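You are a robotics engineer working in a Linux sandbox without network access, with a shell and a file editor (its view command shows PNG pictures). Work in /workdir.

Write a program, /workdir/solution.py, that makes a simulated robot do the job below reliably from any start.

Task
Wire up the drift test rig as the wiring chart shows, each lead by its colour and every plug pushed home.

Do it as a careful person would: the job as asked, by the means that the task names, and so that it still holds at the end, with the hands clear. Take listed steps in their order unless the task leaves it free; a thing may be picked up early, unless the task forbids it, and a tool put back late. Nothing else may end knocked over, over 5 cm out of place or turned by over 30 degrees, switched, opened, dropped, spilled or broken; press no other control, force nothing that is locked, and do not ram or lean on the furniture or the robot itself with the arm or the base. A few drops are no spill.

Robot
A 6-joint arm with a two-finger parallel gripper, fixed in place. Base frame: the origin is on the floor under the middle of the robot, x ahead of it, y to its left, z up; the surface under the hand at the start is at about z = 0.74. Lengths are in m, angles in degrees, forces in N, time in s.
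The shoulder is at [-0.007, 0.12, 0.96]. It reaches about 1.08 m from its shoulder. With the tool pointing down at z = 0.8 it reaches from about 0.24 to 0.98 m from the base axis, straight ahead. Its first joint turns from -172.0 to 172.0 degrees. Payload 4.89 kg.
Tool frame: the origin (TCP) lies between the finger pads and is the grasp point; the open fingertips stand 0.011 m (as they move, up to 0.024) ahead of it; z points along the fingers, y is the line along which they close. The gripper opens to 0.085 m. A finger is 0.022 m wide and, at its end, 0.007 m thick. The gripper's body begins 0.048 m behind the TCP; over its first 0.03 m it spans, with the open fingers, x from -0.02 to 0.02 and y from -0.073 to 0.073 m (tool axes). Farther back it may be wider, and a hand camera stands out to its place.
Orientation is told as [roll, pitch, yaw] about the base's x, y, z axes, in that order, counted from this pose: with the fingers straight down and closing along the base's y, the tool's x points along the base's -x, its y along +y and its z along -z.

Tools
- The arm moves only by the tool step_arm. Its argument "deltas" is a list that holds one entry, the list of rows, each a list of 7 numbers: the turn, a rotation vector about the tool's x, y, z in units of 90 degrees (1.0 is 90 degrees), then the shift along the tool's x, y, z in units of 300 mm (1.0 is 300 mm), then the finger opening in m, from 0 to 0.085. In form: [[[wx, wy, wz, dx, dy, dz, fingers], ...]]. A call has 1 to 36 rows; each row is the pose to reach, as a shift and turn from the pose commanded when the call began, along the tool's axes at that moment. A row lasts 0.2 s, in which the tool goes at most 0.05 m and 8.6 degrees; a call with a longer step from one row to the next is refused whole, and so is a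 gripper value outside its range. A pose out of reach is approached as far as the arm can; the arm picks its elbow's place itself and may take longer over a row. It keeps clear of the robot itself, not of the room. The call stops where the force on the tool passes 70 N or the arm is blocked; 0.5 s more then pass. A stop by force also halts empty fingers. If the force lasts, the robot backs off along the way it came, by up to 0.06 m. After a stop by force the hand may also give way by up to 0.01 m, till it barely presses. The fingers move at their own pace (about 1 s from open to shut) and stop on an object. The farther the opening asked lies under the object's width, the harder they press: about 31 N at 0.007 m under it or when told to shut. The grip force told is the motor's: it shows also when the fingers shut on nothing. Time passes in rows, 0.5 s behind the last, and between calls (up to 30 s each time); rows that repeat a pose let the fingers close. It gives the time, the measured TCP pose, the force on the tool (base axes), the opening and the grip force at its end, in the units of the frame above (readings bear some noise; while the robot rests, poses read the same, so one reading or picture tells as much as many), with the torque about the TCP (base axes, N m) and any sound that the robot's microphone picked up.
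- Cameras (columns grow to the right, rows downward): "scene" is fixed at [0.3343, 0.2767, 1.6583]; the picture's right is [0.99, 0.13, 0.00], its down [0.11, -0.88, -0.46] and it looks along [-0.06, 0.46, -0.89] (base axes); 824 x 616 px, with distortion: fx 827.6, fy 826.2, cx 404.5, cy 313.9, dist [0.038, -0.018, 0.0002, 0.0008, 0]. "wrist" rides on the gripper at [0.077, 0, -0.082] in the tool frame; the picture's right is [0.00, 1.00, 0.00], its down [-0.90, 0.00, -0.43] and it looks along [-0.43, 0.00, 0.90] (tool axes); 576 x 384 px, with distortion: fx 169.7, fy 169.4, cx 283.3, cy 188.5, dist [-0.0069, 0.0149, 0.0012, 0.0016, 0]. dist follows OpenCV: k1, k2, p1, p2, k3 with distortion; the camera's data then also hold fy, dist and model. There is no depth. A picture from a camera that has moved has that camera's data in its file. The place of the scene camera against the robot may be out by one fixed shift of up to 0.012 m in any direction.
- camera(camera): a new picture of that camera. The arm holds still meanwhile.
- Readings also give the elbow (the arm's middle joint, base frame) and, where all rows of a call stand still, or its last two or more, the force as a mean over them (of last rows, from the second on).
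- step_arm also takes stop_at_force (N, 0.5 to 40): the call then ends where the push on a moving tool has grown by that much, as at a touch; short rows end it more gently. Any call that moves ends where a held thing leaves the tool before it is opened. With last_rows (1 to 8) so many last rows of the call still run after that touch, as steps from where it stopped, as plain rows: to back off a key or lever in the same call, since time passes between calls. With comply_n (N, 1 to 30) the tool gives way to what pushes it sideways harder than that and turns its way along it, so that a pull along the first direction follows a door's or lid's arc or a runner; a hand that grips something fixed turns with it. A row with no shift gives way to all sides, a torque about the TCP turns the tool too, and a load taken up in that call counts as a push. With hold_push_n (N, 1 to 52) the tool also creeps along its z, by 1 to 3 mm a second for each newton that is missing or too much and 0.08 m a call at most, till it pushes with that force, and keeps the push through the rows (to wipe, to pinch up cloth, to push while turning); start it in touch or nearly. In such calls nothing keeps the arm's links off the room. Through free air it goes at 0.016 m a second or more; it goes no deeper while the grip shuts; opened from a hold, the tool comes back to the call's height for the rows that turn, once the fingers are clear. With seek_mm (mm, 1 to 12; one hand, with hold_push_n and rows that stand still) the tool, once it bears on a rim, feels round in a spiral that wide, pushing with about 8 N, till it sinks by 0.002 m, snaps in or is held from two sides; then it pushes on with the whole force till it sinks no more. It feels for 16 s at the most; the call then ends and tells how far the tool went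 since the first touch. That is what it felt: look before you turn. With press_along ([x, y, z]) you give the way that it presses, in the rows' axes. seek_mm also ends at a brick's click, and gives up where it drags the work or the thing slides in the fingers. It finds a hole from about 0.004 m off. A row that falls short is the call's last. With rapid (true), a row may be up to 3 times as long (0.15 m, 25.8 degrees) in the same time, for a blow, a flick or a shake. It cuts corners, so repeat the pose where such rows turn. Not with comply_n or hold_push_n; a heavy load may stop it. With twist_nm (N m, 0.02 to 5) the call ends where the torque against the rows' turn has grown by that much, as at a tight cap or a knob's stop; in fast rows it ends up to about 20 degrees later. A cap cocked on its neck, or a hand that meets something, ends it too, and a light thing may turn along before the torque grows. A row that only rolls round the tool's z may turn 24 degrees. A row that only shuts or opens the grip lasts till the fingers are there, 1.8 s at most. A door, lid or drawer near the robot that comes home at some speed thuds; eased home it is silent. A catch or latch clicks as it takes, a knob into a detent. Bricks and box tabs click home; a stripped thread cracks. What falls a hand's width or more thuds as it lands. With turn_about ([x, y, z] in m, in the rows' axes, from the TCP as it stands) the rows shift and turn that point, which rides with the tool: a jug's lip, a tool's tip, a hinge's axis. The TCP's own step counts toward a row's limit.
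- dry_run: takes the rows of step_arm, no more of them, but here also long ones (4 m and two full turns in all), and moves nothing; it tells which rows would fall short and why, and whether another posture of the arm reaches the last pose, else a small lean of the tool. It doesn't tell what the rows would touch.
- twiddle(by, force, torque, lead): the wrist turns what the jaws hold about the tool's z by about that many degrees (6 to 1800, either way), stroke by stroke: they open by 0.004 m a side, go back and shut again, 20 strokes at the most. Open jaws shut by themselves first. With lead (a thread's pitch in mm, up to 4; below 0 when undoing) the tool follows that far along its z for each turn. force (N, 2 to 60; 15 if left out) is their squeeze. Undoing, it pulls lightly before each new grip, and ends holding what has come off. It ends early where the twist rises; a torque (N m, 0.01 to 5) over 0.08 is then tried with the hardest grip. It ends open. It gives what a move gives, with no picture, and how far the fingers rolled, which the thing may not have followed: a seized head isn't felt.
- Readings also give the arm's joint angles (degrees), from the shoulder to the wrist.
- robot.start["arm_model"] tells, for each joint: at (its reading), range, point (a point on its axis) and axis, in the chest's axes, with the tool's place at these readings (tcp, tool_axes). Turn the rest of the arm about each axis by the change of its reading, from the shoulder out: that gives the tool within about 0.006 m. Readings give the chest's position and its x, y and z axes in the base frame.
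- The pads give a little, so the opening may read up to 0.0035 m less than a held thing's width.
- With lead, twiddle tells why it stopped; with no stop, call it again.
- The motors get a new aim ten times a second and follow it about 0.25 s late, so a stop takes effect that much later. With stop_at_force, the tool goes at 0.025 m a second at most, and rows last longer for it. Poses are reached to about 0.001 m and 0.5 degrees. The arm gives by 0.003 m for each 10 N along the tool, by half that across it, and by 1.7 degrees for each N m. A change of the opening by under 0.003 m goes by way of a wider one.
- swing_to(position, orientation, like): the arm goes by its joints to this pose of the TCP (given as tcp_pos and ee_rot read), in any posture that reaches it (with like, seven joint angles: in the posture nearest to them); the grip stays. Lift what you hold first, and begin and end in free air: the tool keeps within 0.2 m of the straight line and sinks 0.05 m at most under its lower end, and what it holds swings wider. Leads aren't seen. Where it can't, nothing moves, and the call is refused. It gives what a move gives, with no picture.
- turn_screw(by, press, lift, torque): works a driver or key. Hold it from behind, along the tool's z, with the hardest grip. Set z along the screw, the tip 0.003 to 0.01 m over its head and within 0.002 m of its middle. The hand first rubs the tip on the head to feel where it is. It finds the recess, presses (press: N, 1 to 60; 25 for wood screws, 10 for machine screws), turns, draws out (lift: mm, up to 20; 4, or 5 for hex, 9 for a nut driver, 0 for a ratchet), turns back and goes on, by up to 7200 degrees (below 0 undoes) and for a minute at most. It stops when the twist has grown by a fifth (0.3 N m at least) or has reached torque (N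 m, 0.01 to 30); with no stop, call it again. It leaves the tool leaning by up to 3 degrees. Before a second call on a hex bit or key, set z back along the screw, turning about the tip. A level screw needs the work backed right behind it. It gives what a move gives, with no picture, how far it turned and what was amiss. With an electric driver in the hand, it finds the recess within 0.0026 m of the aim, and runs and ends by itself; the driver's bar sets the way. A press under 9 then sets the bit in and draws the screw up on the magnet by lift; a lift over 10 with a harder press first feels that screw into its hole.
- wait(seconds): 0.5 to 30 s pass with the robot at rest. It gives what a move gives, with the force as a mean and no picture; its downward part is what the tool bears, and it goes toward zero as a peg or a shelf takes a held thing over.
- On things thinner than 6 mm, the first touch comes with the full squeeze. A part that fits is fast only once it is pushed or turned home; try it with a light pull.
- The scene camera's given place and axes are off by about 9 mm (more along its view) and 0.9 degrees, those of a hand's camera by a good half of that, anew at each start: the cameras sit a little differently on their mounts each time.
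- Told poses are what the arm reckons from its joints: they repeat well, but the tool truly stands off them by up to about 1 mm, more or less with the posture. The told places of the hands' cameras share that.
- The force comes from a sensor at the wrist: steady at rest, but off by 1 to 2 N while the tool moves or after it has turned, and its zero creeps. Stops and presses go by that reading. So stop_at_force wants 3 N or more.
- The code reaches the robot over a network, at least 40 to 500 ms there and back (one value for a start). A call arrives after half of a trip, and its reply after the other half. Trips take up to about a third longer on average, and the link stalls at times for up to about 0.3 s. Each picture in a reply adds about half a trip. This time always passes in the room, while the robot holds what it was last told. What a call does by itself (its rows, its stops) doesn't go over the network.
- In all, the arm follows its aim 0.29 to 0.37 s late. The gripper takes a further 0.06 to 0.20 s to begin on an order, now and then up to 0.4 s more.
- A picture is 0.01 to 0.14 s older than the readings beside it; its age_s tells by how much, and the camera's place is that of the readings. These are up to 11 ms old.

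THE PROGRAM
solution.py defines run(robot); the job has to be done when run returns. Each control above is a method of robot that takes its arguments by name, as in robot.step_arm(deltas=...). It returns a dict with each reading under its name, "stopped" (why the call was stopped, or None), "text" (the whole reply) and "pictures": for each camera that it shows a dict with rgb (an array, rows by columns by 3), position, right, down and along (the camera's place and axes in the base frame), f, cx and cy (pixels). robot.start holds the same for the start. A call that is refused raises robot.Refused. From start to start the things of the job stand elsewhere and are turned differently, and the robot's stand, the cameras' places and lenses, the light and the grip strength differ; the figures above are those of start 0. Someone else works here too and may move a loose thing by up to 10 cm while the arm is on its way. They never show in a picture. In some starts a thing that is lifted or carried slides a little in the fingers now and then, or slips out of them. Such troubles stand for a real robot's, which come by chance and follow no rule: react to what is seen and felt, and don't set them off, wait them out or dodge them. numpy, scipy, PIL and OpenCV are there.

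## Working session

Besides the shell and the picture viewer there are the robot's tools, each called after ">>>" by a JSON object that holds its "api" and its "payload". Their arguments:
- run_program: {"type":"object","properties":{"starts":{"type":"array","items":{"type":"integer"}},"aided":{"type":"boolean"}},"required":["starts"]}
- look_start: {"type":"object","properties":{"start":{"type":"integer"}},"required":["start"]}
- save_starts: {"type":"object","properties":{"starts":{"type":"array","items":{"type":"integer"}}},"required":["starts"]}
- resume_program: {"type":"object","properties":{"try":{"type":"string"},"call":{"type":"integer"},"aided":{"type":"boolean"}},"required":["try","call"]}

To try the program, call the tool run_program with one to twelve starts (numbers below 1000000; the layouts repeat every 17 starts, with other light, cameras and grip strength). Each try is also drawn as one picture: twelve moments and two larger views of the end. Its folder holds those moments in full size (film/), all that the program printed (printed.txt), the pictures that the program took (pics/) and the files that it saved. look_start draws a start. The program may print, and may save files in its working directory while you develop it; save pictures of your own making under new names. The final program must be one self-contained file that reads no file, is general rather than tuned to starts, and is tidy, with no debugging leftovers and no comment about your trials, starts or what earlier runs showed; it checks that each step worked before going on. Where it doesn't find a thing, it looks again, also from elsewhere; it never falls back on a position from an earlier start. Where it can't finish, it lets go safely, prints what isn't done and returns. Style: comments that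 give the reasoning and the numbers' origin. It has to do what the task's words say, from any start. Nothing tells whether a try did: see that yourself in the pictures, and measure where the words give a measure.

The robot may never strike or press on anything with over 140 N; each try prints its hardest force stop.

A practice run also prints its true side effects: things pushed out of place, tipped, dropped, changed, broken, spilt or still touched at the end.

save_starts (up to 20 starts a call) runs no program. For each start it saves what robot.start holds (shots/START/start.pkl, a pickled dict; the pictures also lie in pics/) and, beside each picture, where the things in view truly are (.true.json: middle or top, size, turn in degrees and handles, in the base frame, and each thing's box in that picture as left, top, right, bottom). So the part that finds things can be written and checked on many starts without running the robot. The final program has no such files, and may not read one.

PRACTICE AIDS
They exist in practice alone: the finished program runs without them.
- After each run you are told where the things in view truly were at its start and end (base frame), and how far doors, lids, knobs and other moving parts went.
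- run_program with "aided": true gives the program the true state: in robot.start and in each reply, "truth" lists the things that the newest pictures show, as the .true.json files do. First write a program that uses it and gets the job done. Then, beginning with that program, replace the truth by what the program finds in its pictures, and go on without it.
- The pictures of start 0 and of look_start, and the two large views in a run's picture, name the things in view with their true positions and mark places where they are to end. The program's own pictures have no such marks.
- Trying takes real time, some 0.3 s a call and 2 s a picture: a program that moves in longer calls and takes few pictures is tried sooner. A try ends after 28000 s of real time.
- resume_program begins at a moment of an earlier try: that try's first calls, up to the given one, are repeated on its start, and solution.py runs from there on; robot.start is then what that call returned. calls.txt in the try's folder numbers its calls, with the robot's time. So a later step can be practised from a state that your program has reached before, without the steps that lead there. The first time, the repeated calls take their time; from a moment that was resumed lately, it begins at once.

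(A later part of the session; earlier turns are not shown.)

View /workdir/v/a.png

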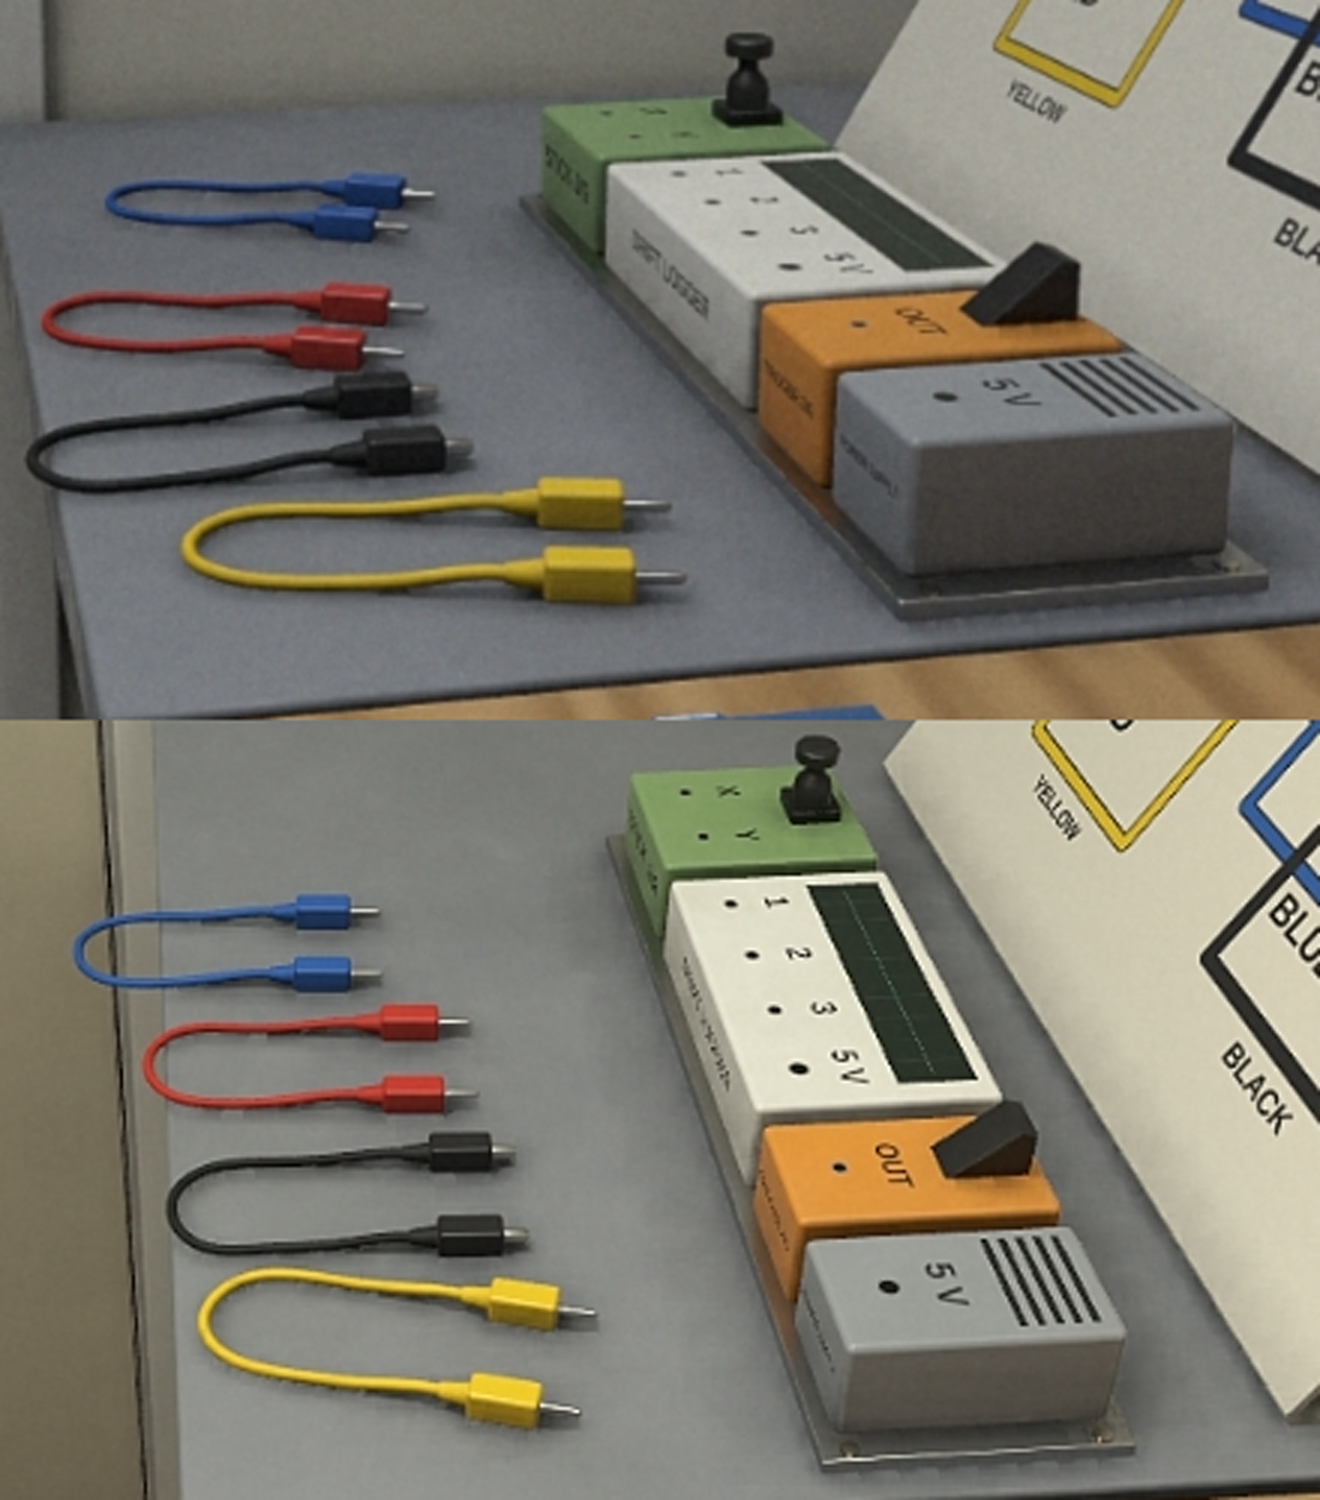

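```bash
mkdir -p /workdir/dev; cd /workdir; cat > dev/lib0.py <<'EOF'
import numpy as np, cv2, pickle, time
from scipy.spatial.transform import Rotation as Rot
np.set_printoptions(precision=4, suppress=True, linewidth=200)
DOWN = np.diag([-1.0, 1.0, -1.0])
def Rz(a): return Rot.from_euler('z', a, degrees=True).as_matrix()
def Ry(a): return Rot.from_euler('y', a, degrees=True).as_matrix()
def Rx(a): return Rot.from_euler('x', a, degrees=True).as_matrix()
class Arm:
    def __init__(s, robot):
        s.r = robot; s.grip = robot.start['gripper_width']; s.grip=min(s.grip,0.085); s.take(robot.start); s.log=[]
        if robot.start['finger_force']>5: s.grip=0.0
    def take(s, o):
        s.o = o
        s.p = np.array(o['tcp_pos']); s.R = Rot.from_euler('xyz', o['ee_rot'], degrees=True).as_matrix() @ DOWN
    def rows(s, way, step=0.04, turn=8.0):
        rows=[]; p0,R0=s.p,s.R
        for p,R in way:
            w=Rot.from_matrix(R0.T@R).as_rotvec()
            n=max(1,int(np.ceil(max(np.linalg.norm(p-p0)/step,np.degrees(np.linalg.norm(w))/turn))))
            for k in range(1,n+1):
                rows.append((p0+(p-p0)*k/n,R0@Rot.from_rotvec(w*k/n).as_matrix()))
            p0,R0=p,R
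        return rows
    def go(s, way, grip=None, step=0.04, turn=8.0, hold=0, **kw):
        if grip is not None: s.grip=grip
        rows=s.rows([(np.array(p,float),R) for p,R in way],step,turn); rows+=[rows[-1]]*hold
        for i in range(0,len(rows),36):
            d=[list(map(float,np.r_[Rot.from_matrix(s.R.T@R).as_rotvec()/(np.pi/2), s.R.T@(p-s.p)/0.3, s.grip])) for p,R in rows[i:i+36]]
            s.take(s.r.step_arm(deltas=[d],**kw))
            if s.o['stopped']: print('STOP',s.o['stopped']); break
        return s.o
    def fingers(s,g):
        s.grip=g
        s.take(s.r.step_arm(deltas=[[[0,0,0,0,0,0,g]]])); return s.o
    def pic(s,c,tag=''):
        o=s.r.camera(camera=c)
        s.log.append(dict(tag=tag,cam=c,pic=o['pictures'][c],p=s.p,R=s.R,q=s.o['joint angles'],truth=o.get('truth'),o={k:v for k,v in o.items() if k!='pictures'}))
        return o
    def save(s,n='log.pkl'):
        pickle.dump(s.log,open(n,'wb'))
EOF
cat > dev/e1.py <<'EOF'
def run(robot):
    a=Arm(robot)
    print(robot.start.keys())
    c=np.array([0.42,0.68,0.78])
    u=np.array([np.cos(np.radians(45)),np.sin(np.radians(45)),0]); v=np.array([-u[1],u[0],0]); z=np.array([0,0,1.])
    cam=np.array([0.077,0,-0.082])
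    first=True
    for off,yaw,tilt in [(-0.1*u+0.27*z,45,0),(-0.08*u+0.2*z+0.1*v,45,10),(-0.08*u+0.2*z-0.1*v,45,10),(-0.1*u+0.13*z-0.1*v,45,-20),(-0.1*u+0.13*z,45,-20),(-0.1*u+0.13*z+0.1*v,45,-20),(-0.05*u+0.18*z,120,0),(-0.05*u+0.18*z,-30,0),(-0.03*u+0.17*z,-100,30),(-0.03*u+0.17*z-0.1*v,-110,40),(-0.12*u+0.14*z-0.1*v,-110,45)]:
        R=Rz(yaw)@Ry(tilt)@DOWN
        t=time.time()
        o=a.go([(c+off-R@cam,R)])
        print(time.time()-t, a.p-(c+off-R@cam), o['joint angles'], o['time_s'])
        if first: print(o['text'], o.keys(), o['pictures'].keys())
        o=a.pic('wrist')
        if first: print(o['text'], o.keys(), o['pictures'].keys())
        first=False
    a.pic('scene')
    print(robot.dry_run(deltas=[[[0,0,1,0,0,0,0.08],[0,0,2,0,0,0,0.08]]]))
    a.save()
EOF
cat dev/lib0.py dev/e1.py > solution.py
```

```text
(no output)
```

>>> {"api": "run_program", "payload": {"starts": [0], "aided": true}}

```text
start 0: the program ran to its end; ended at 25 s after 24 calls; force stops 0; side effects: none; picture: runs/002_start0/film.png
truly, at the start (base frame, m): red lead middle [0.238, 0.657, 0.744]; red plug middle [0.282, 0.717, 0.747], turned -56.0 degrees; red plug middle [0.314, 0.672, 0.746], turned -61.0 degrees; yellow lead middle [0.391, 0.519, 0.743]; yellow plug middle [0.433, 0.581, 0.746], turned -52.0 degrees; yellow plug middle [0.461, 0.545, 0.746], turned -52.0 degrees; blue lead middle [0.217, 0.703, 0.745]; blue plug middle [0.227, 0.779, 0.746], turned -24.0 degrees; blue plug middle [0.267, 0.756, 0.746], turned -24.0 degrees; black lead middle [0.288, 0.577, 0.743]; black plug middle [0.333, 0.634, 0.746], turned -57.0 degrees; black plug middle [0.358, 0.596, 0.746], turned -57.0 degrees; blue mailer left front ear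 middle [0.541, 0.337, 0.741], turned to -0.0 degrees (shut 90.0, open 0.0); blue mailer left inner wall middle [0.535, 0.463, 0.741], turned to -0.0 degrees (shut 90.0, open 0.0); blue mailer left wall top middle [0.562, 0.436, 0.741], turned to -0.0 degrees (shut 90.0, open 0.0); blue mailer left outer wall middle [0.59, 0.409, 0.741], turned to -0.0 degrees (shut 90.0, open 0.0)
truly, at the end (base frame, m): red lead middle [0.238, 0.657, 0.744]; red plug middle [0.282, 0.717, 0.747], turned -56.0 degrees; red plug middle [0.314, 0.672, 0.746], turned -61.0 degrees; yellow lead middle [0.391, 0.519, 0.743]; yellow plug middle [0.433, 0.581, 0.746], turned -52.0 degrees; yellow plug middle [0.461, 0.545, 0.746], turned -52.0 degrees; blue lead middle [0.217, 0.703, 0.745]; blue plug middle [0.227, 0.779, 0.746], turned -24.0 degrees; blue plug middle [0.267, 0.756, 0.746], turned -24.0 degrees; black lead middle [0.288, 0.577, 0.743]; black plug middle [0.333, 0.634, 0.746], turned -57.0 degrees; black plug middle [0.358, 0.596, 0.746], turned -57.0 degrees; blue mailer left inner wall middle [0.535, 0.463, 0.741], turned to -0.0 degrees (shut 90.0, open 0.0); blue mailer left wall top middle [0.562, 0.436, 0.741], turned to -0.0 degrees (shut 90.0, open 0.0); blue mailer left outer wall middle [0.59, 0.409, 0.741], turned to -0.0 degrees (shut 90.0, open 0.0); blue mailer left back ear middle [0.662, 0.458, 0.741], turned to 0.0 degrees (shut 90.0, open 0.0)
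truly, parts that move: blue mailer left front ear turns from 90 (shut) to 0 (open) degrees: -0 at the start, -0 to -0 on the way, -0 at the end; blue mailer left inner wall turns from 90 (shut) to 0 (open) degrees: -0 at the start, -0 to -0 on the way, -0 at the end; blue mailer left wall top turns from 90 (shut) to 0 (open) degrees: -0 at the start, -0 to -0 on the way, -0 at the end; blue mailer left outer wall turns from 90 (shut) to 0 (open) degrees: -0 at the start, -0 to -0 on the way, -0 at the end; blue mailer left back ear turns from 90 (shut) to 0 (open) degrees: 0 at the start, 0 to 0 on the way, 0 at the end; blue mailer left lid wing turns from 90 (shut) to 0 (open) degrees: 0 at the start, 0 to 0 on the way, 0 at the end
plug', 'centre': [0.282, 0.717, 0.747], 'size': [0.012, 0.012, 0.047], 'yaw': -56.0, 'tilt': 86, 'foot_top_z': [0.739, 0.754]}, {'name': 'red plug', 'centre': [0.314, 0.672, 0.746], 'size': [0.012, 0.012, 0.047], 'yaw': -61.0, 'tilt': 90, 'foot_top_z': [0.74, 0.752]}, {'name': 'yellow lead', 'centre': [0.391, 0.519, 0.743], 'corners': [[0.443, 0.53, 0.746], [0.414, 0.566, 0.746], [0.355, 0.512, 0.742], [0.372, 0.485, 0.742]], 'top_z': 0.746}, {'name': 'yellow plug', 'centre': [0.433, 0.581, 0.746], 'size': [0.012, 0.012, 0.047], 'yaw': -52.0, 'tilt': 90, 'foot_top_z': [0.74, 0.752]}, {'name': 'yellow plug', 'centre': [0.461, 0.545, 0.746], 'size': [0.012, 0.012, 0.047], 'yaw': -52.0, 'tilt': 90, 'foot_top_z': [0.74, 0.752]}, {'name': 'blue lead', 'centre': [0.217, 0.703, 0.745], 'corners': [[0.218, 0.668, 0.746], [0.258, 0.735, 0.746], [0.218, 0.758, 0.746], [0.189, 0.683, 0.748]], 'top_z': 0.748}, {'name': 'blue plug', 'centre': [0.227, 0.779, 0.746], 'size': [0.012, 0.012, 0.047], 'yaw': -24.0, 'tilt': 90, 'foot_top_z': [0.74, 0.752]}, {'name':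 'blue plug', 'centre': [0.267, 0.756, 0.746], 'size': [0.012, 0.012, 0.047], 'yaw': -24.0, 'tilt': 90, 'foot_top_z': [0.74, 0.752]}, {'name': 'black lead', 'centre': [0.288, 0.577, 0.743], 'corners': [[0.34, 0.584, 0.746], [0.315, 0.622, 0.746], [0.251, 0.574, 0.742], [0.27, 0.544, 0.742]], 'top_z': 0.746}, {'name': 'black plug', 'centre': [0.333, 0.634, 0.746], 'size': [0.012, 0.012, 0.042], 'yaw': -57.0, 'tilt': 90, 'foot_top_z': [0.74, 0.752]}, {'name': 'black plug', 'centre': [0.358, 0.596, 0.746], 'size': [0.012, 0.012, 0.042], 'yaw': -57.0, 'tilt': 90, 'foot_top_z': [0.74, 0.752]}, {'name': 'blue mailer left inner wall', 'centre': [0.535, 0.463, 0.741], 'handles': [[0.516, 0.482, 0.741]], 'moves': 'turns', 'axis': [0.71, 0.71, 0.0], 'pivot': [0.56, 0.439, 0.741], 'now': -0.0, 'shut_open': [90.0, 0.0]}, {'name': 'blue mailer left wall top', 'centre': [0.562, 0.436, 0.741], 'moves': 'turns', 'axis': [0.71, 0.71, 0.0], 'pivot': [0.565, 0.434, 0.741], 'now': -0.0, 'shut_open': [90.0, 0.0]}, {'name': 'blue mailer left outer wall', 'centre': [0.59, 0.409, 0.741], 'moves': 'turns', 'axis': [0.71, 0.71, 0.0], 'pivot': [0.615, 0.384, 0.741], 'now': -0.0, 'shut_open': [90.0, 0.0]}, {'name': 'blue mailer left back ear', 'centre': [0.662, 0.458, 0.741], 'handles': [[0.647, 0.467, 0.741]], 'moves': 'turns', 'axis': [0.71, 0.71, 0.0], 'pivot': [0.679, 0.443, 0.741], 'now': 0.0, 'shut_open': [90.0, 0.0]}], 'pictures': {}}
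```

```bash
cd /workdir; ls -R runs/002_start0 | head -70 | tr '\n' ' '; cut -c1-420 runs/002_start0/printed.txt; head -5 runs/002_start0/calls.txt | cut -c1-200; cat > dev/mont.py <<'EOF'
import sys,pickle,cv2,numpy as np
def mont(ims,cols,w=None):
    if w: ims=[cv2.resize(i,(w,int(i.shape[0]*w/i.shape[1])),interpolation=cv2.INTER_AREA if w<i.shape[1] else cv2.INTER_CUBIC) for i in ims]
    H=max(i.shape[0] for i in ims);W=max(i.shape[1] for i in ims)
    rows=(len(ims)+cols-1)//cols
    o=np.zeros((rows*H,cols*W,3),np.uint8)
    for k,i in enumerate(ims): o[k//cols*H:k//cols*H+i.shape[0],k%cols*W:k%cols*W+i.shape[1]]=i
    return o
if __name__=='__main__':
    L=pickle.load(open(sys.argv[1]+'/log.pkl','rb'))
    idx=eval(sys.argv[2]) if len(sys.argv)>2 and sys.argv[2] else range(len(L))
    cols=int(sys.argv[3]) if len(sys.argv)>3 else 3
    w=int(sys.argv[4]) if len(sys.argv)>4 else 576
    ims=[]
    for k in idx:
        im=L[k]['pic']['rgb'][...,::-1].copy(); cv2.putText(im,f"{k} {L[k]['tag']}",(5,18),0,0.6,(255,0,255),2); ims.append(im)
    cv2.imwrite('/workdir/v/a.png',mont(ims,cols,w))
EOF
python3 dev/mont.py runs/002_start0 "range(11)"
```

```text
runs/002_start0: calls.txt film film.png log.pkl pics printed.txt solution.py  runs/002_start0/film: 00_0s.png 01_0s.png 02_6s.png 03_6s.png 04_14s.png 05_14s.png 06_22s.png 07_22s.png 08_25s.png 09_25s.png 10_25s.png 11_25s.png  runs/002_start0/pics: 000_scene.json 000_scene.png 000_wrist.json 000_wrist.png 002_wrist.json 002_wrist.png 004_wrist.json 004_wrist.png 007_wrist.json 007_wrist.png 009_wrist.json 009_wrist.png 011_wrist.json 011_wrist.png 013_wrist.json 013_wrist.png 016_wrist.json 016_wrist.png 018_wrist.json 018_wrist.png 021_wrist.json 021_wrist.png 023_wrist.json 023_wrist.png 025_wrist.json 025_wrist.png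 026_scene.json 026_scene.png dict_keys(['stopped', 'text', 'time_s', 'tcp_pos', 'ee_rot', 'contact_force', 'wrist_torque', 'gripper_width', 'finger_force', 'joint angles', 'elbow', 'chest position', 'chest axes', 'truth', 'pictures', 'arm_model'])
1.958543300628662 [-0.0004  0.0002  0.0001] [52.3, 36.8, 0.0, 66.5, 103.2, 90.0, 7.3] 2.6
time_s: 2.6
tcp_pos: [0.4033, 0.6639, 0.9681]
ee_rot: [0.0, 0.1, 45.0]
contact_force: [2.0, -0.3, 0.0]
wrist_torque: [0.03, 0.3, 0.05]
gripper_width: 0.0851
finger_force: 0.1
joint angles: [52.3, 36.8, 0.0, 66.5, 103.2, 90.0, 7.3]
elbow: [0.2099, 0.2059, 1.3001]
joints allow a turn about the tool's z of: [160.0, -180.0]
chest position: [0.0001, -0.0, 0.9601]
chest axes: [[1.0, 0.0001, 0.0], [-0.0001, 1.0, 0.0], [0.0, 0.0, 1.0]] dict_keys(['stopped', 'text', 'time_s', 'tcp_pos', 'ee_rot', 'contact_force', 'wrist_torque', 'gripper_width', 'finger_force', 'joint angles', 'elbow', "joints allow a turn about the tool's z of", 'chest position', 'chest axes', 'truth', 'pictures']) dict_keys([])
taken dict_keys(['stopped', 'text', 'taken', 'truth', 'pictures']) dict_keys(['wrist'])
1.3338305950164795 [-0.0001 -0.0002  0.0002] [58.9, 51.6, 0.0, 50.6, 92.5, 87.6, 13.7] 4.4
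1.4256258010864258 [ 0.0006 -0.0003 -0.0001] [44.3, 42.9, 0.0, 66.5, 99.4, 89.9, -0.7] 6.4
1.806628942489624 [0.0002 0.0007 0.0002] [44.4, 36.8, 0.0, 92.4, 149.1, 89.9, -0.6] 8.1
1.6123628616333008 [-0.0003 -0.0007 -0.0008] [53.0, 39.5, 0.0, 87.4, 146.7, 93.0, 7.6] 9.6
1.6259520053863525 [-0.0003 -0.0006  0.0005] [61.1, 43.7, 0.0, 79.1, 142.0, 95.7, 15.1] 11.1
3.6963679790496826 [ 0.0002  0.0005 -0.0001] [57.9, 43.5, 0.0, 68.7, 112.1, 89.5, -62.4] 13.9
4.170618534088135 [-0.0001 -0.0006  0.0002] [46.4, 37.3, 0.0, 79.8, 117.6, 90.0, 76.4] 18.6
2.8538758754730225 [0.0004 0.0002 0.0003] [45.9, 35.2, 0.0, 104.7, 165.4, 73.9, 149.9] 21.5
1.734699010848999 [-0.0001  0.     -0.0005] [37.1, 37.1, 0.0, 110.8, 182.6, 69.6, 153.2] 23.1
1.6296608448028564 [0.     0.0006 0.0006] [35.1, 38.5, 0.0, 125.9, 203.9, 65.9, 153.8] 24.6
{'stopped': None, 'text': 'would fall short: row 1, 2 (row 1: joint 6 at its end (1 is at the shoulder); short by 0.002 m and 68.0 degrees; another posture of the arm reaches the last pose)', 'would fall short': 'row 1, 2 (row 1: joint 6 at its end (1 is at the shoulder); short by 0.002 m and 68.0 degrees; another posture of the arm reaches the last pose)', 'truth': [{'name': 'red lead', 'centre': [0.238, 0.657, 0.74
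1 2.6 s step_arm
2 2.6 s camera
3 4.4 s step_arm
4 4.5 s camera
5 6.4 s step_arm
```

View /workdir/v/a.png

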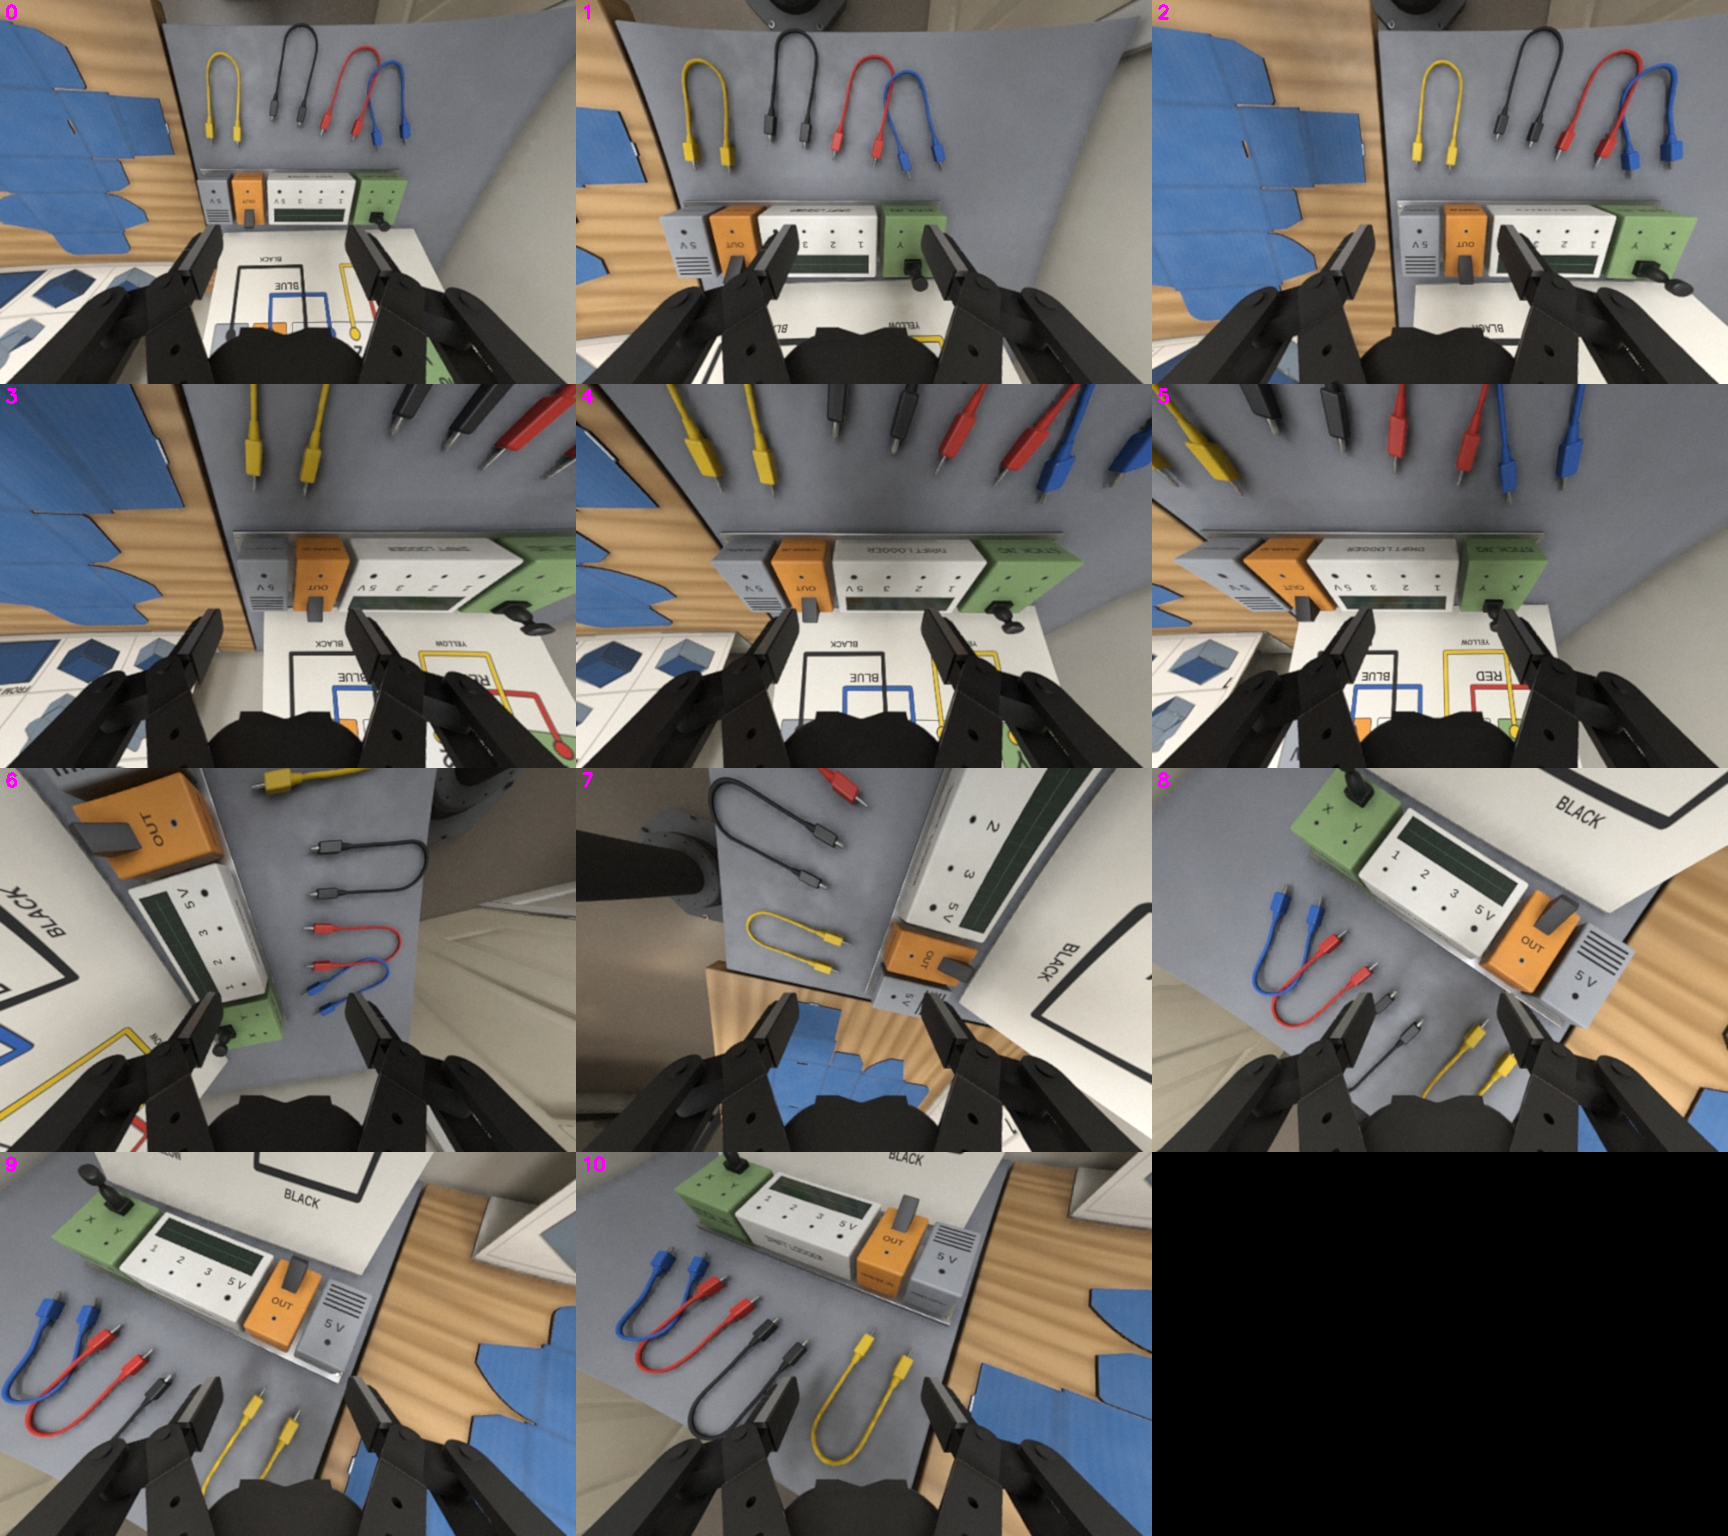

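```bash
cd /workdir; cat > dev/ba0.py <<'EOF'
import sys; sys.path.insert(0,'dev')
from lib0 import *
from mont import mont
from scipy.optimize import least_squares
L=[l for l in pickle.load(open('runs/002_start0/log.pkl','rb')) if l['cam']=='wrist']
def campose(l,x):
    p=l['pic']; R=np.c_[p['right'],p['down'],p['along']]
    return p['position']+R@x[:3], R@Rot.from_rotvec(x[3:6]).as_matrix()
def proj(l,x,P):
    c,R=campose(l,x); p=l['pic']; Q=(P-c)@R
    a=Q[...,0]/Q[...,2]; b=Q[...,1]/Q[...,2]; r=a*a+b*b; k1,k2,p1,p2,k3=p['dist']
    f=1
    if len(x)>6: f=1+x[6]; k1=k1+x[9]
    s=1+k1*r+k2*r*r
    o=np.stack([p['f']*f*(a*s+2*p1*a*b+p2*(r+2*a*a))+p['cx'],p['fy']*f*(b*s+p1*(r+2*b*b)+2*p2*a*b)+p['cy']],-1)
    if len(x)>6: o=o+x[7:9]
    return o
for l in L:
    p=l['pic']; R=np.c_[p['right'],p['down'],p['along']]
    print(l['R'].T@(p['position']-l['p'])*1000, Rot.from_matrix(l['R'].T@R).as_rotvec(degrees=True),p['age_s'])
x=np.zeros(6)
S=[]
for uv in [(214,191),(248,191),(279,191),(300,191),(321,191),(342,191),(369,192),(390,192)]:
    S.append(np.r_[least_squares(lambda q:proj(L[0],x,np.r_[q,0.78])-uv,[0.4,0.7]).x,0.78])
S=np.array(S)
for it,rad in enumerate([0.008,0.005,0.004]):
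    obs=[];tiles=[]
    g=np.arange(-40,41)*0.0003; gx,gy=np.meshgrid(g,g)
    for i,l in enumerate(L):
        for j,s in enumerate(S):
            P=s+np.stack([gx,gy,0*gx],-1); uv=proj(l,x,P).astype(np.float32)
            pat=cv2.remap(l['pic']['rgb'],uv[...,0],uv[...,1],cv2.INTER_CUBIC)
            gr=pat.astype(np.float32).max(-1)+3
            a=cv2.GaussianBlur(gr,(0,0),2); b=cv2.morphologyEx(a,cv2.MORPH_CLOSE,cv2.getStructuringElement(cv2.MORPH_ELLIPSE,(31,31)))
            d=(b-a)/b; dd=cv2.GaussianBlur(d,(0,0),4)*(np.hypot(gx,gy)<rad)
            k=np.unravel_index(dd.argmax(),dd.shape)
            w=np.clip(d-0.4*d[k],0,0.3*d[k])*(np.hypot(gx-gx[k],gy-gy[k])<0.005)
            if dd[k]>0.15 and b[k]>90 and (gr<40).mean()<0.1:
                q=(P*w[...,None]).sum((0,1))/w.sum(); obs.append((i,j,proj(l,x,q)))
                cv2.circle(pat,tuple(np.round((q-s)[:2]/0.0003+40).astype(int)),1,(255,0,0),-1)
            tiles.append(pat[...,::-1])
    def res(v,n=6): return np.concatenate([proj(L[i],v[:n],v[n:].reshape(-1,3)[j])-uv for i,j,uv in obs])
    r=least_squares(res,np.r_[x,S.ravel()],loss='soft_l1',f_scale=0.3); x=r.x[:6];S=r.x[6:].reshape(-1,3)
    print(len(obs),np.median(abs(r.fun)),np.std(r.fun),x[:3]*1000,np.degrees(x[3:]))
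print(S); d=S[-1]-S[0]; d/=np.linalg.norm(d); print((S-S[0])@d,(S-S[0])@np.cross(d,[0,0,1]), np.degrees(np.arctan2(d[1],d[0])))
for i in range(len(L)): print(i,np.mean([r.fun[2*k:2*k+2] for k,o in enumerate(obs) if o[0]==i],0),np.std([r.fun[2*k:2*k+2] for k,o in enumerate(obs) if o[0]==i],0))
r=least_squares(lambda v:res(v,10),np.r_[x,0,0,0,0,S.ravel()],loss='soft_l1',f_scale=0.3); print(np.std(r.fun),r.x[:10],r.x[10:].reshape(-1,3).mean(0)-S.mean(0))
cv2.imwrite('v/a.png',mont(tiles,16))
pickle.dump((x,S),open('dev/cal0.pkl','wb'))
EOF
python3 dev/ba0.py
```

```text
[ 77.2864   0.2121 -80.7652] [-20.073  -20.0262  88.3686] 0.079
[ 77.5163  -0.0707 -80.868 ] [-20.1102 -20.0477  88.3542] 0.069
[ 77.2358   0.2121 -81.0272] [-19.9722 -20.0451  88.3672] 0.094
[ 77.7198   0.141  -81.2841] [-19.9982 -20.0395  88.3281] 0.077
[ 77.6192   0.4938 -81.3558] [-19.988  -20.0224  88.3657] 0.095
[ 77.5869   0.4232 -81.2387] [-20.066 -19.946  88.358] 0.078
[ 76.8373   0.3685 -81.1376] [-19.9113 -19.9775  88.3528] 0.09
[ 77.4771  -0.3216 -81.0412] [-20.0376 -20.0367  88.3574] 0.071
[ 76.2799  -0.5602 -81.4107] [-20.0203 -19.9464  88.3577] 0.073
[ 76.4006  -0.4216 -81.5055] [-19.9719 -19.9856  88.3548] 0.08
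[ 76.2562  -0.7563 -81.5884] [-19.8961 -19.944   88.3201] 0.097
78 0.1023811798729497 0.17981970612242099 [-0.43   -1.1025 -0.2372] [ 0.3734  0.1205 -0.0938]
81 0.11287802838754146 0.19221073455866972 [-0.3191 -1.129  -0.2085] [ 0.3706  0.0934 -0.1203]
81 0.1132223803643484 0.19199348106620495 [-0.3177 -1.1294 -0.2087] [ 0.3704  0.0932 -0.1204]
[[0.5242 0.6139 0.786 ]
 [0.4823 0.6556 0.786 ]
 [0.4433 0.6945 0.7861]
 [0.4178 0.7199 0.786 ]
 [0.3923 0.7453 0.786 ]
 [0.3668 0.7707 0.786 ]
 [0.3306 0.8068 0.786 ]
 [0.305  0.8326 0.7857]]
[0.     0.0591 0.1142 0.1502 0.1862 0.2223 0.2733 0.3096] [ 0.     -0.0001 -0.0001 -0.0001 -0.0002 -0.0001 -0.0002 -0.    ] 135.06088463014808
0 [ 0.0244 -0.1012] [0.0353 0.0524]
1 [ 0.2451 -0.1728] [0.0426 0.2609]
2 [0.2624 0.1622] [0.0656 0.0236]
3 [-0.127  -0.0497] [0.0898 0.0231]
4 [-0.1619 -0.0109] [0.1219 0.0524]
5 [-0.2156 -0.0761] [0.0897 0.042 ]
6 [0.086  0.1784] [0.1168 0.0546]
7 [0.0843 0.1012] [0.0321 0.0508]
8 [-0.0817 -0.0698] [0.1259 0.0632]
9 [-0.2334  0.0703] [0.1516 0.0557]
10 [ 0.4295 -0.031 ] [0.0883 0.062 ]
0.1773151388239464 [-0.0009 -0.001  -0.0002  0.0055  0.0011 -0.002   0.0002 -0.6429  0.2432 -0.001 ] [-0.     -0.      0.0001]
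```

View /workdir/v/a.png

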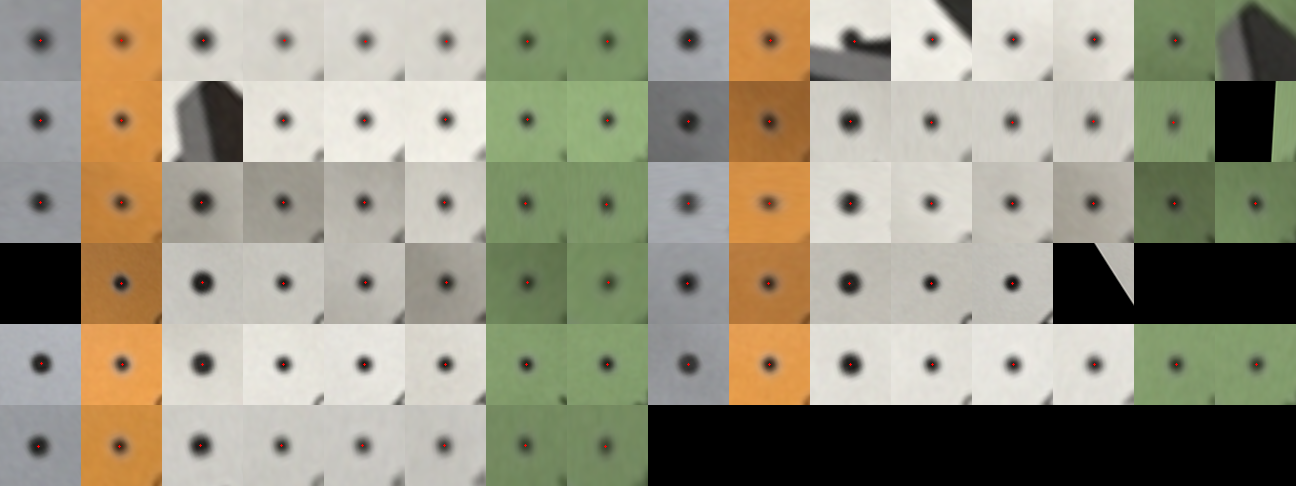

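```bash
cd /workdir; cat > dev/g0.py <<'EOF'
exec(open('dev/ba0.py').read().split('for l in L:')[0])
x,S=pickle.load(open('dev/cal0.pkl','rb'))
def ortho(l,c,e1,e2,r1,r2,s,grid):
    g1=np.arange(r1[0],r1[1],s);g2=np.arange(r2[0],r2[1],s); gx,gy=np.meshgrid(g1,g2)
    P=c+gx[...,None]*e1+gy[...,None]*e2; uv=proj(l,x,P).astype(np.float32)
    pat=cv2.remap(l['pic']['rgb'],uv[...,0],uv[...,1],cv2.INTER_CUBIC)[...,::-1].copy()
    for k in range(-50,50):
        i=int(round((k*grid-r1[0])/s)); cv2.line(pat,(i,0),(i,12),(255,0,255),1); cv2.putText(pat,str(int(round(k*grid*1000))),(i-8,24),0,0.35,(255,0,255))
        i=int(round((k*grid-r2[0])/s)); cv2.line(pat,(0,i),(12,i),(255,0,255),1); cv2.putText(pat,str(int(round(k*grid*1000))),(14,i+4),0,0.35,(255,0,255))
    return pat
T=[]
for i,c,yaw in [(3,[0.461,0.545,0.746],-52),(10,[0.461,0.545,0.746],-52),(6,[0.358,0.596,0.746],-57),(7,[0.333,0.634,0.746],-57),(5,[0.314,0.672,0.746],-61),(10,[0.314,0.672,0.746],-61)]:
    e=Rz(yaw+90)
    T.append(ortho(L[i],np.array(c),e[:,0],-e[:,1],(-0.04,0.035),(-0.015,0.015),0.00012,0.005))
A=mont(T,2)
v=S[0]-S[-1]; v/=np.linalg.norm(v); u=np.cross([0,0,1],v)
B=ortho(L[8],S[-1],v,-u,(-0.1,0.4),(-0.11,0.05),0.0004,0.02)
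C=ortho(L[0],S[-1]-[0,0,0.046],v,-u,(-0.35,0.65),(-0.15,0.3),0.0008,0.05)
cv2.imwrite('v/a.png',np.vstack([A[:,:1250],B[:,:1250],C[:,:1250]]))
EOF
python3 dev/g0.py
```

```text
(no output)
```

View /workdir/v/a.png

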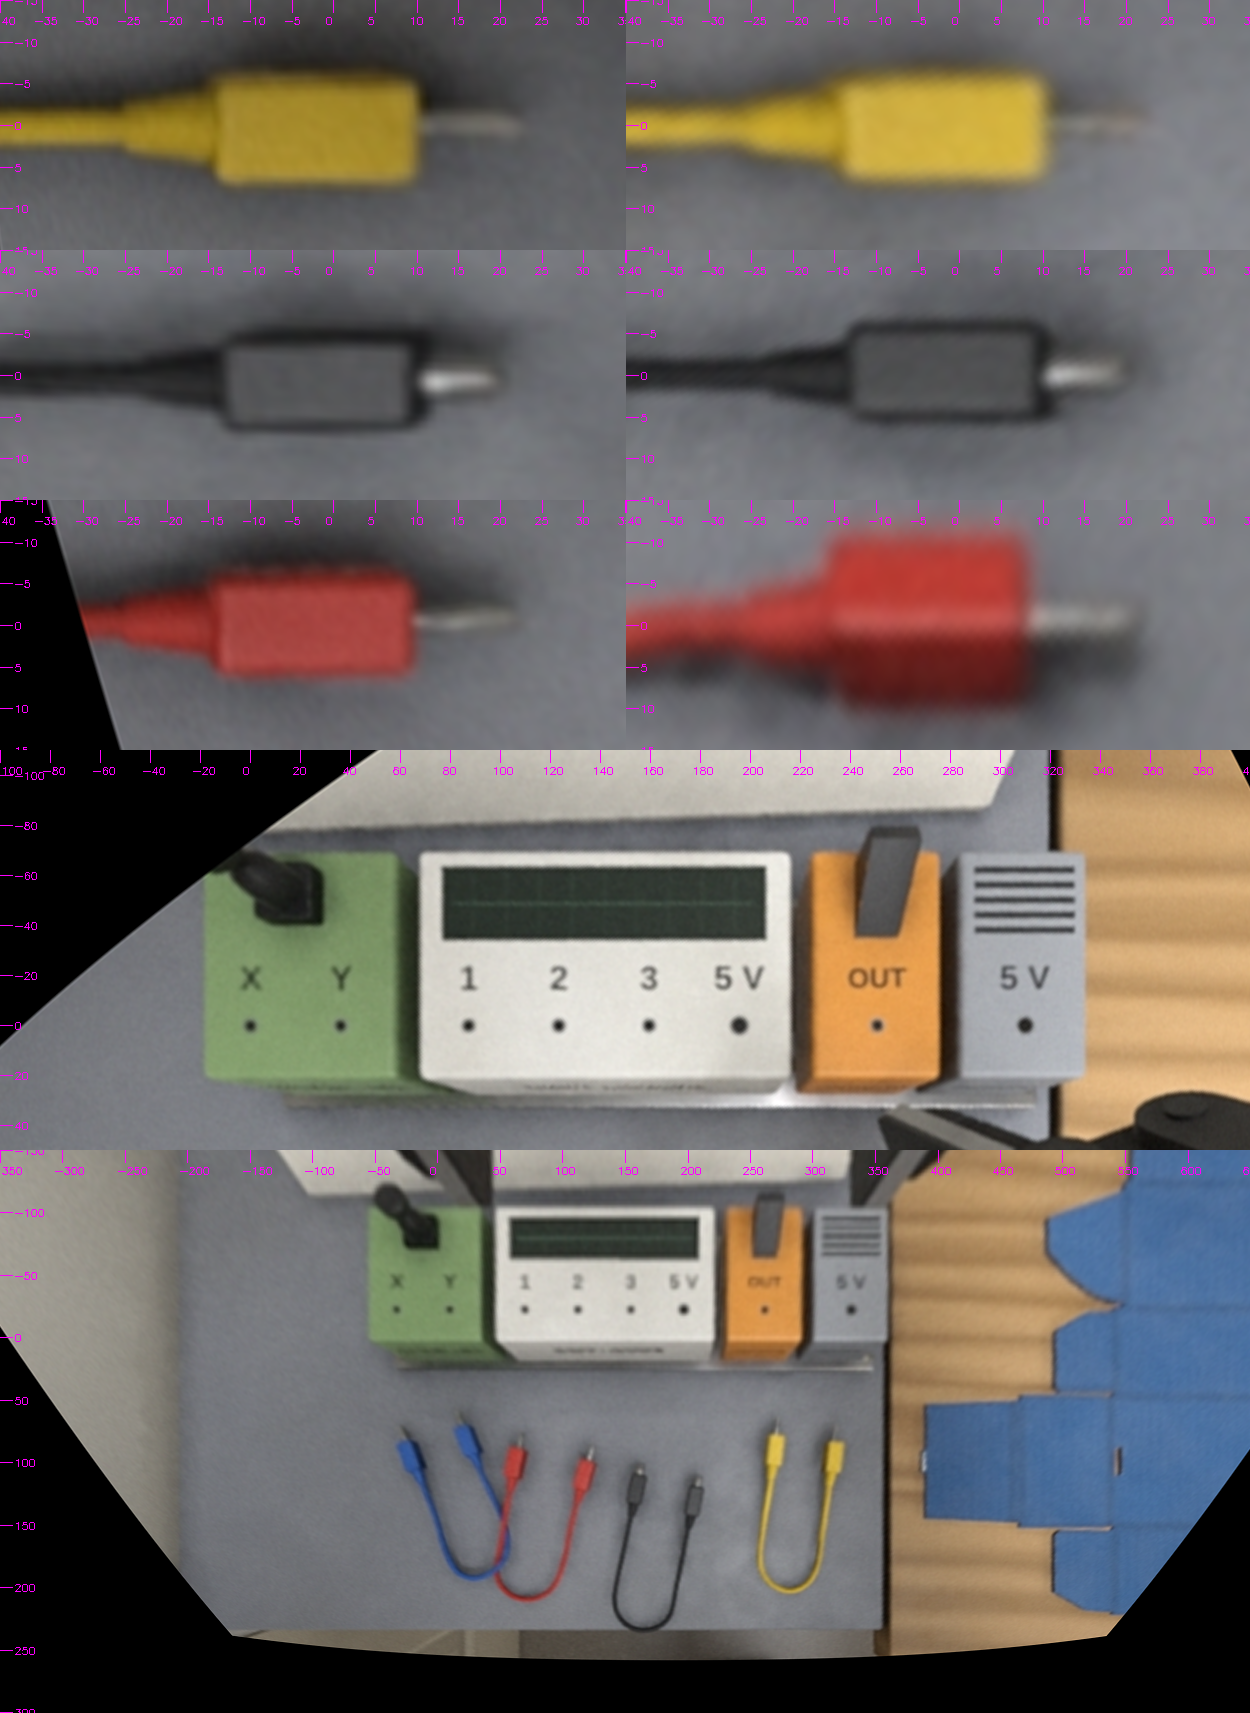

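```bash
cd /workdir; cat > dev/e2.py <<'EOF'
def ori(yaw,tilt): return Rz(yaw)@Ry(tilt)@DOWN
def show(o,t=''): print(t,o['time_s'],o['tcp_pos'],o['ee_rot'],o['contact_force'],o['wrist_torque'],o['gripper_width'],o['finger_force'],o['joint angles'],o['stopped'],{k:v for k,v in o.items() if k not in ['stopped', 'text', 'time_s', 'tcp_pos', 'ee_rot', 'contact_force', 'wrist_torque', 'gripper_width', 'finger_force', 'joint angles', 'elbow', "joints allow a turn about the tool's z of", 'chest position', 'chest axes', 'truth', 'pictures']})
def tr(o,c): print('   ',[(x['centre'],x.get('yaw'),x.get('tilt'),x.get('top_z')) for x in o['truth'] if x['name'].startswith(c)])
z=np.array([0,0,1.])
def run(robot):
    a=Arm(robot)
    b=40
    d=Rz(38)[:,0]; F=np.array([0.433,0.581,0.746])+0.0095*d
    R=ori(38-180,90-b)
    corner=F-0.017*d-0.0045*z
    p=corner-R@np.array([-0.011,0,0.024])
    Ft=R.T@(F-p); print(Ft)
    show(a.go([(a.p,ori(-60,0)),(p+0.1*z,R)],grip=0.03))
    show(a.go([(p+0.02*z,R)])); a.pic('wrist','pre')
    show(a.go([(p,R)],stop_at_force=5)); a.pic('wrist','at')
    show(a.fingers(0)); tr(a.pic('wrist','shut'),'yel');a.pic('scene')
    show(a.go([(p+0.06*z,R)])); a.pic('wrist','up');tr(a.pic('scene'),'yel')
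    show(a.go([(p+0.15*z,R)])); a.pic('wrist','up');tr(a.pic('scene'),'yel')
    show(a.go([(p+0.28*z,R)])); a.pic('wrist','up');tr(a.pic('scene'),'yel')
    show(a.go([(p+0.28*z,ori(-60,0)),(p+0.28*z,ori(45,-b))])); a.pic('wrist','turned');tr(a.pic('scene'),'yel')
    S=np.array([0.3923,0.7453,0.786]); R=ori(45,-b); u=Rz(45)[:,0]
    q=S-R@Ft
    show(a.go([(q+0.2*z-0.08*u,R)]))
    show(a.go([(q+0.05*z-0.06*u,R),(q+0.025*z,R)],step=0.02)); a.pic('wrist','over');tr(a.pic('scene'),'yel')
    show(a.go([(q+0.017*z,R)],step=0.02)); a.pic('wrist','over')
    show(a.go([(q+0.005*z,R)],step=0.002,stop_at_force=4)); a.pic('wrist','touch')
    show(a.go([(a.p,a.R)],hold=3,hold_push_n=20,seek_mm=3,press_along=list(map(float,-a.R.T@z)))); tr(a.pic('wrist','seek'),'yel')
    show(a.fingers(0.025))
    show(a.go([(a.p-0.06*a.R[:,2],a.R)]));a.pic('wrist')
    show(a.go([(a.p+0.1*z,a.R),(S+0.2*z-0.05*u,ori(45,0))]));a.pic('wrist')
    show(a.go([(np.array([0.1,0.5,1.05]),ori(45,0))]));tr(a.pic('scene'),'yel')
    a.save()
EOF
cat dev/lib0.py dev/e2.py > solution.py
```

```text
(no output)
```

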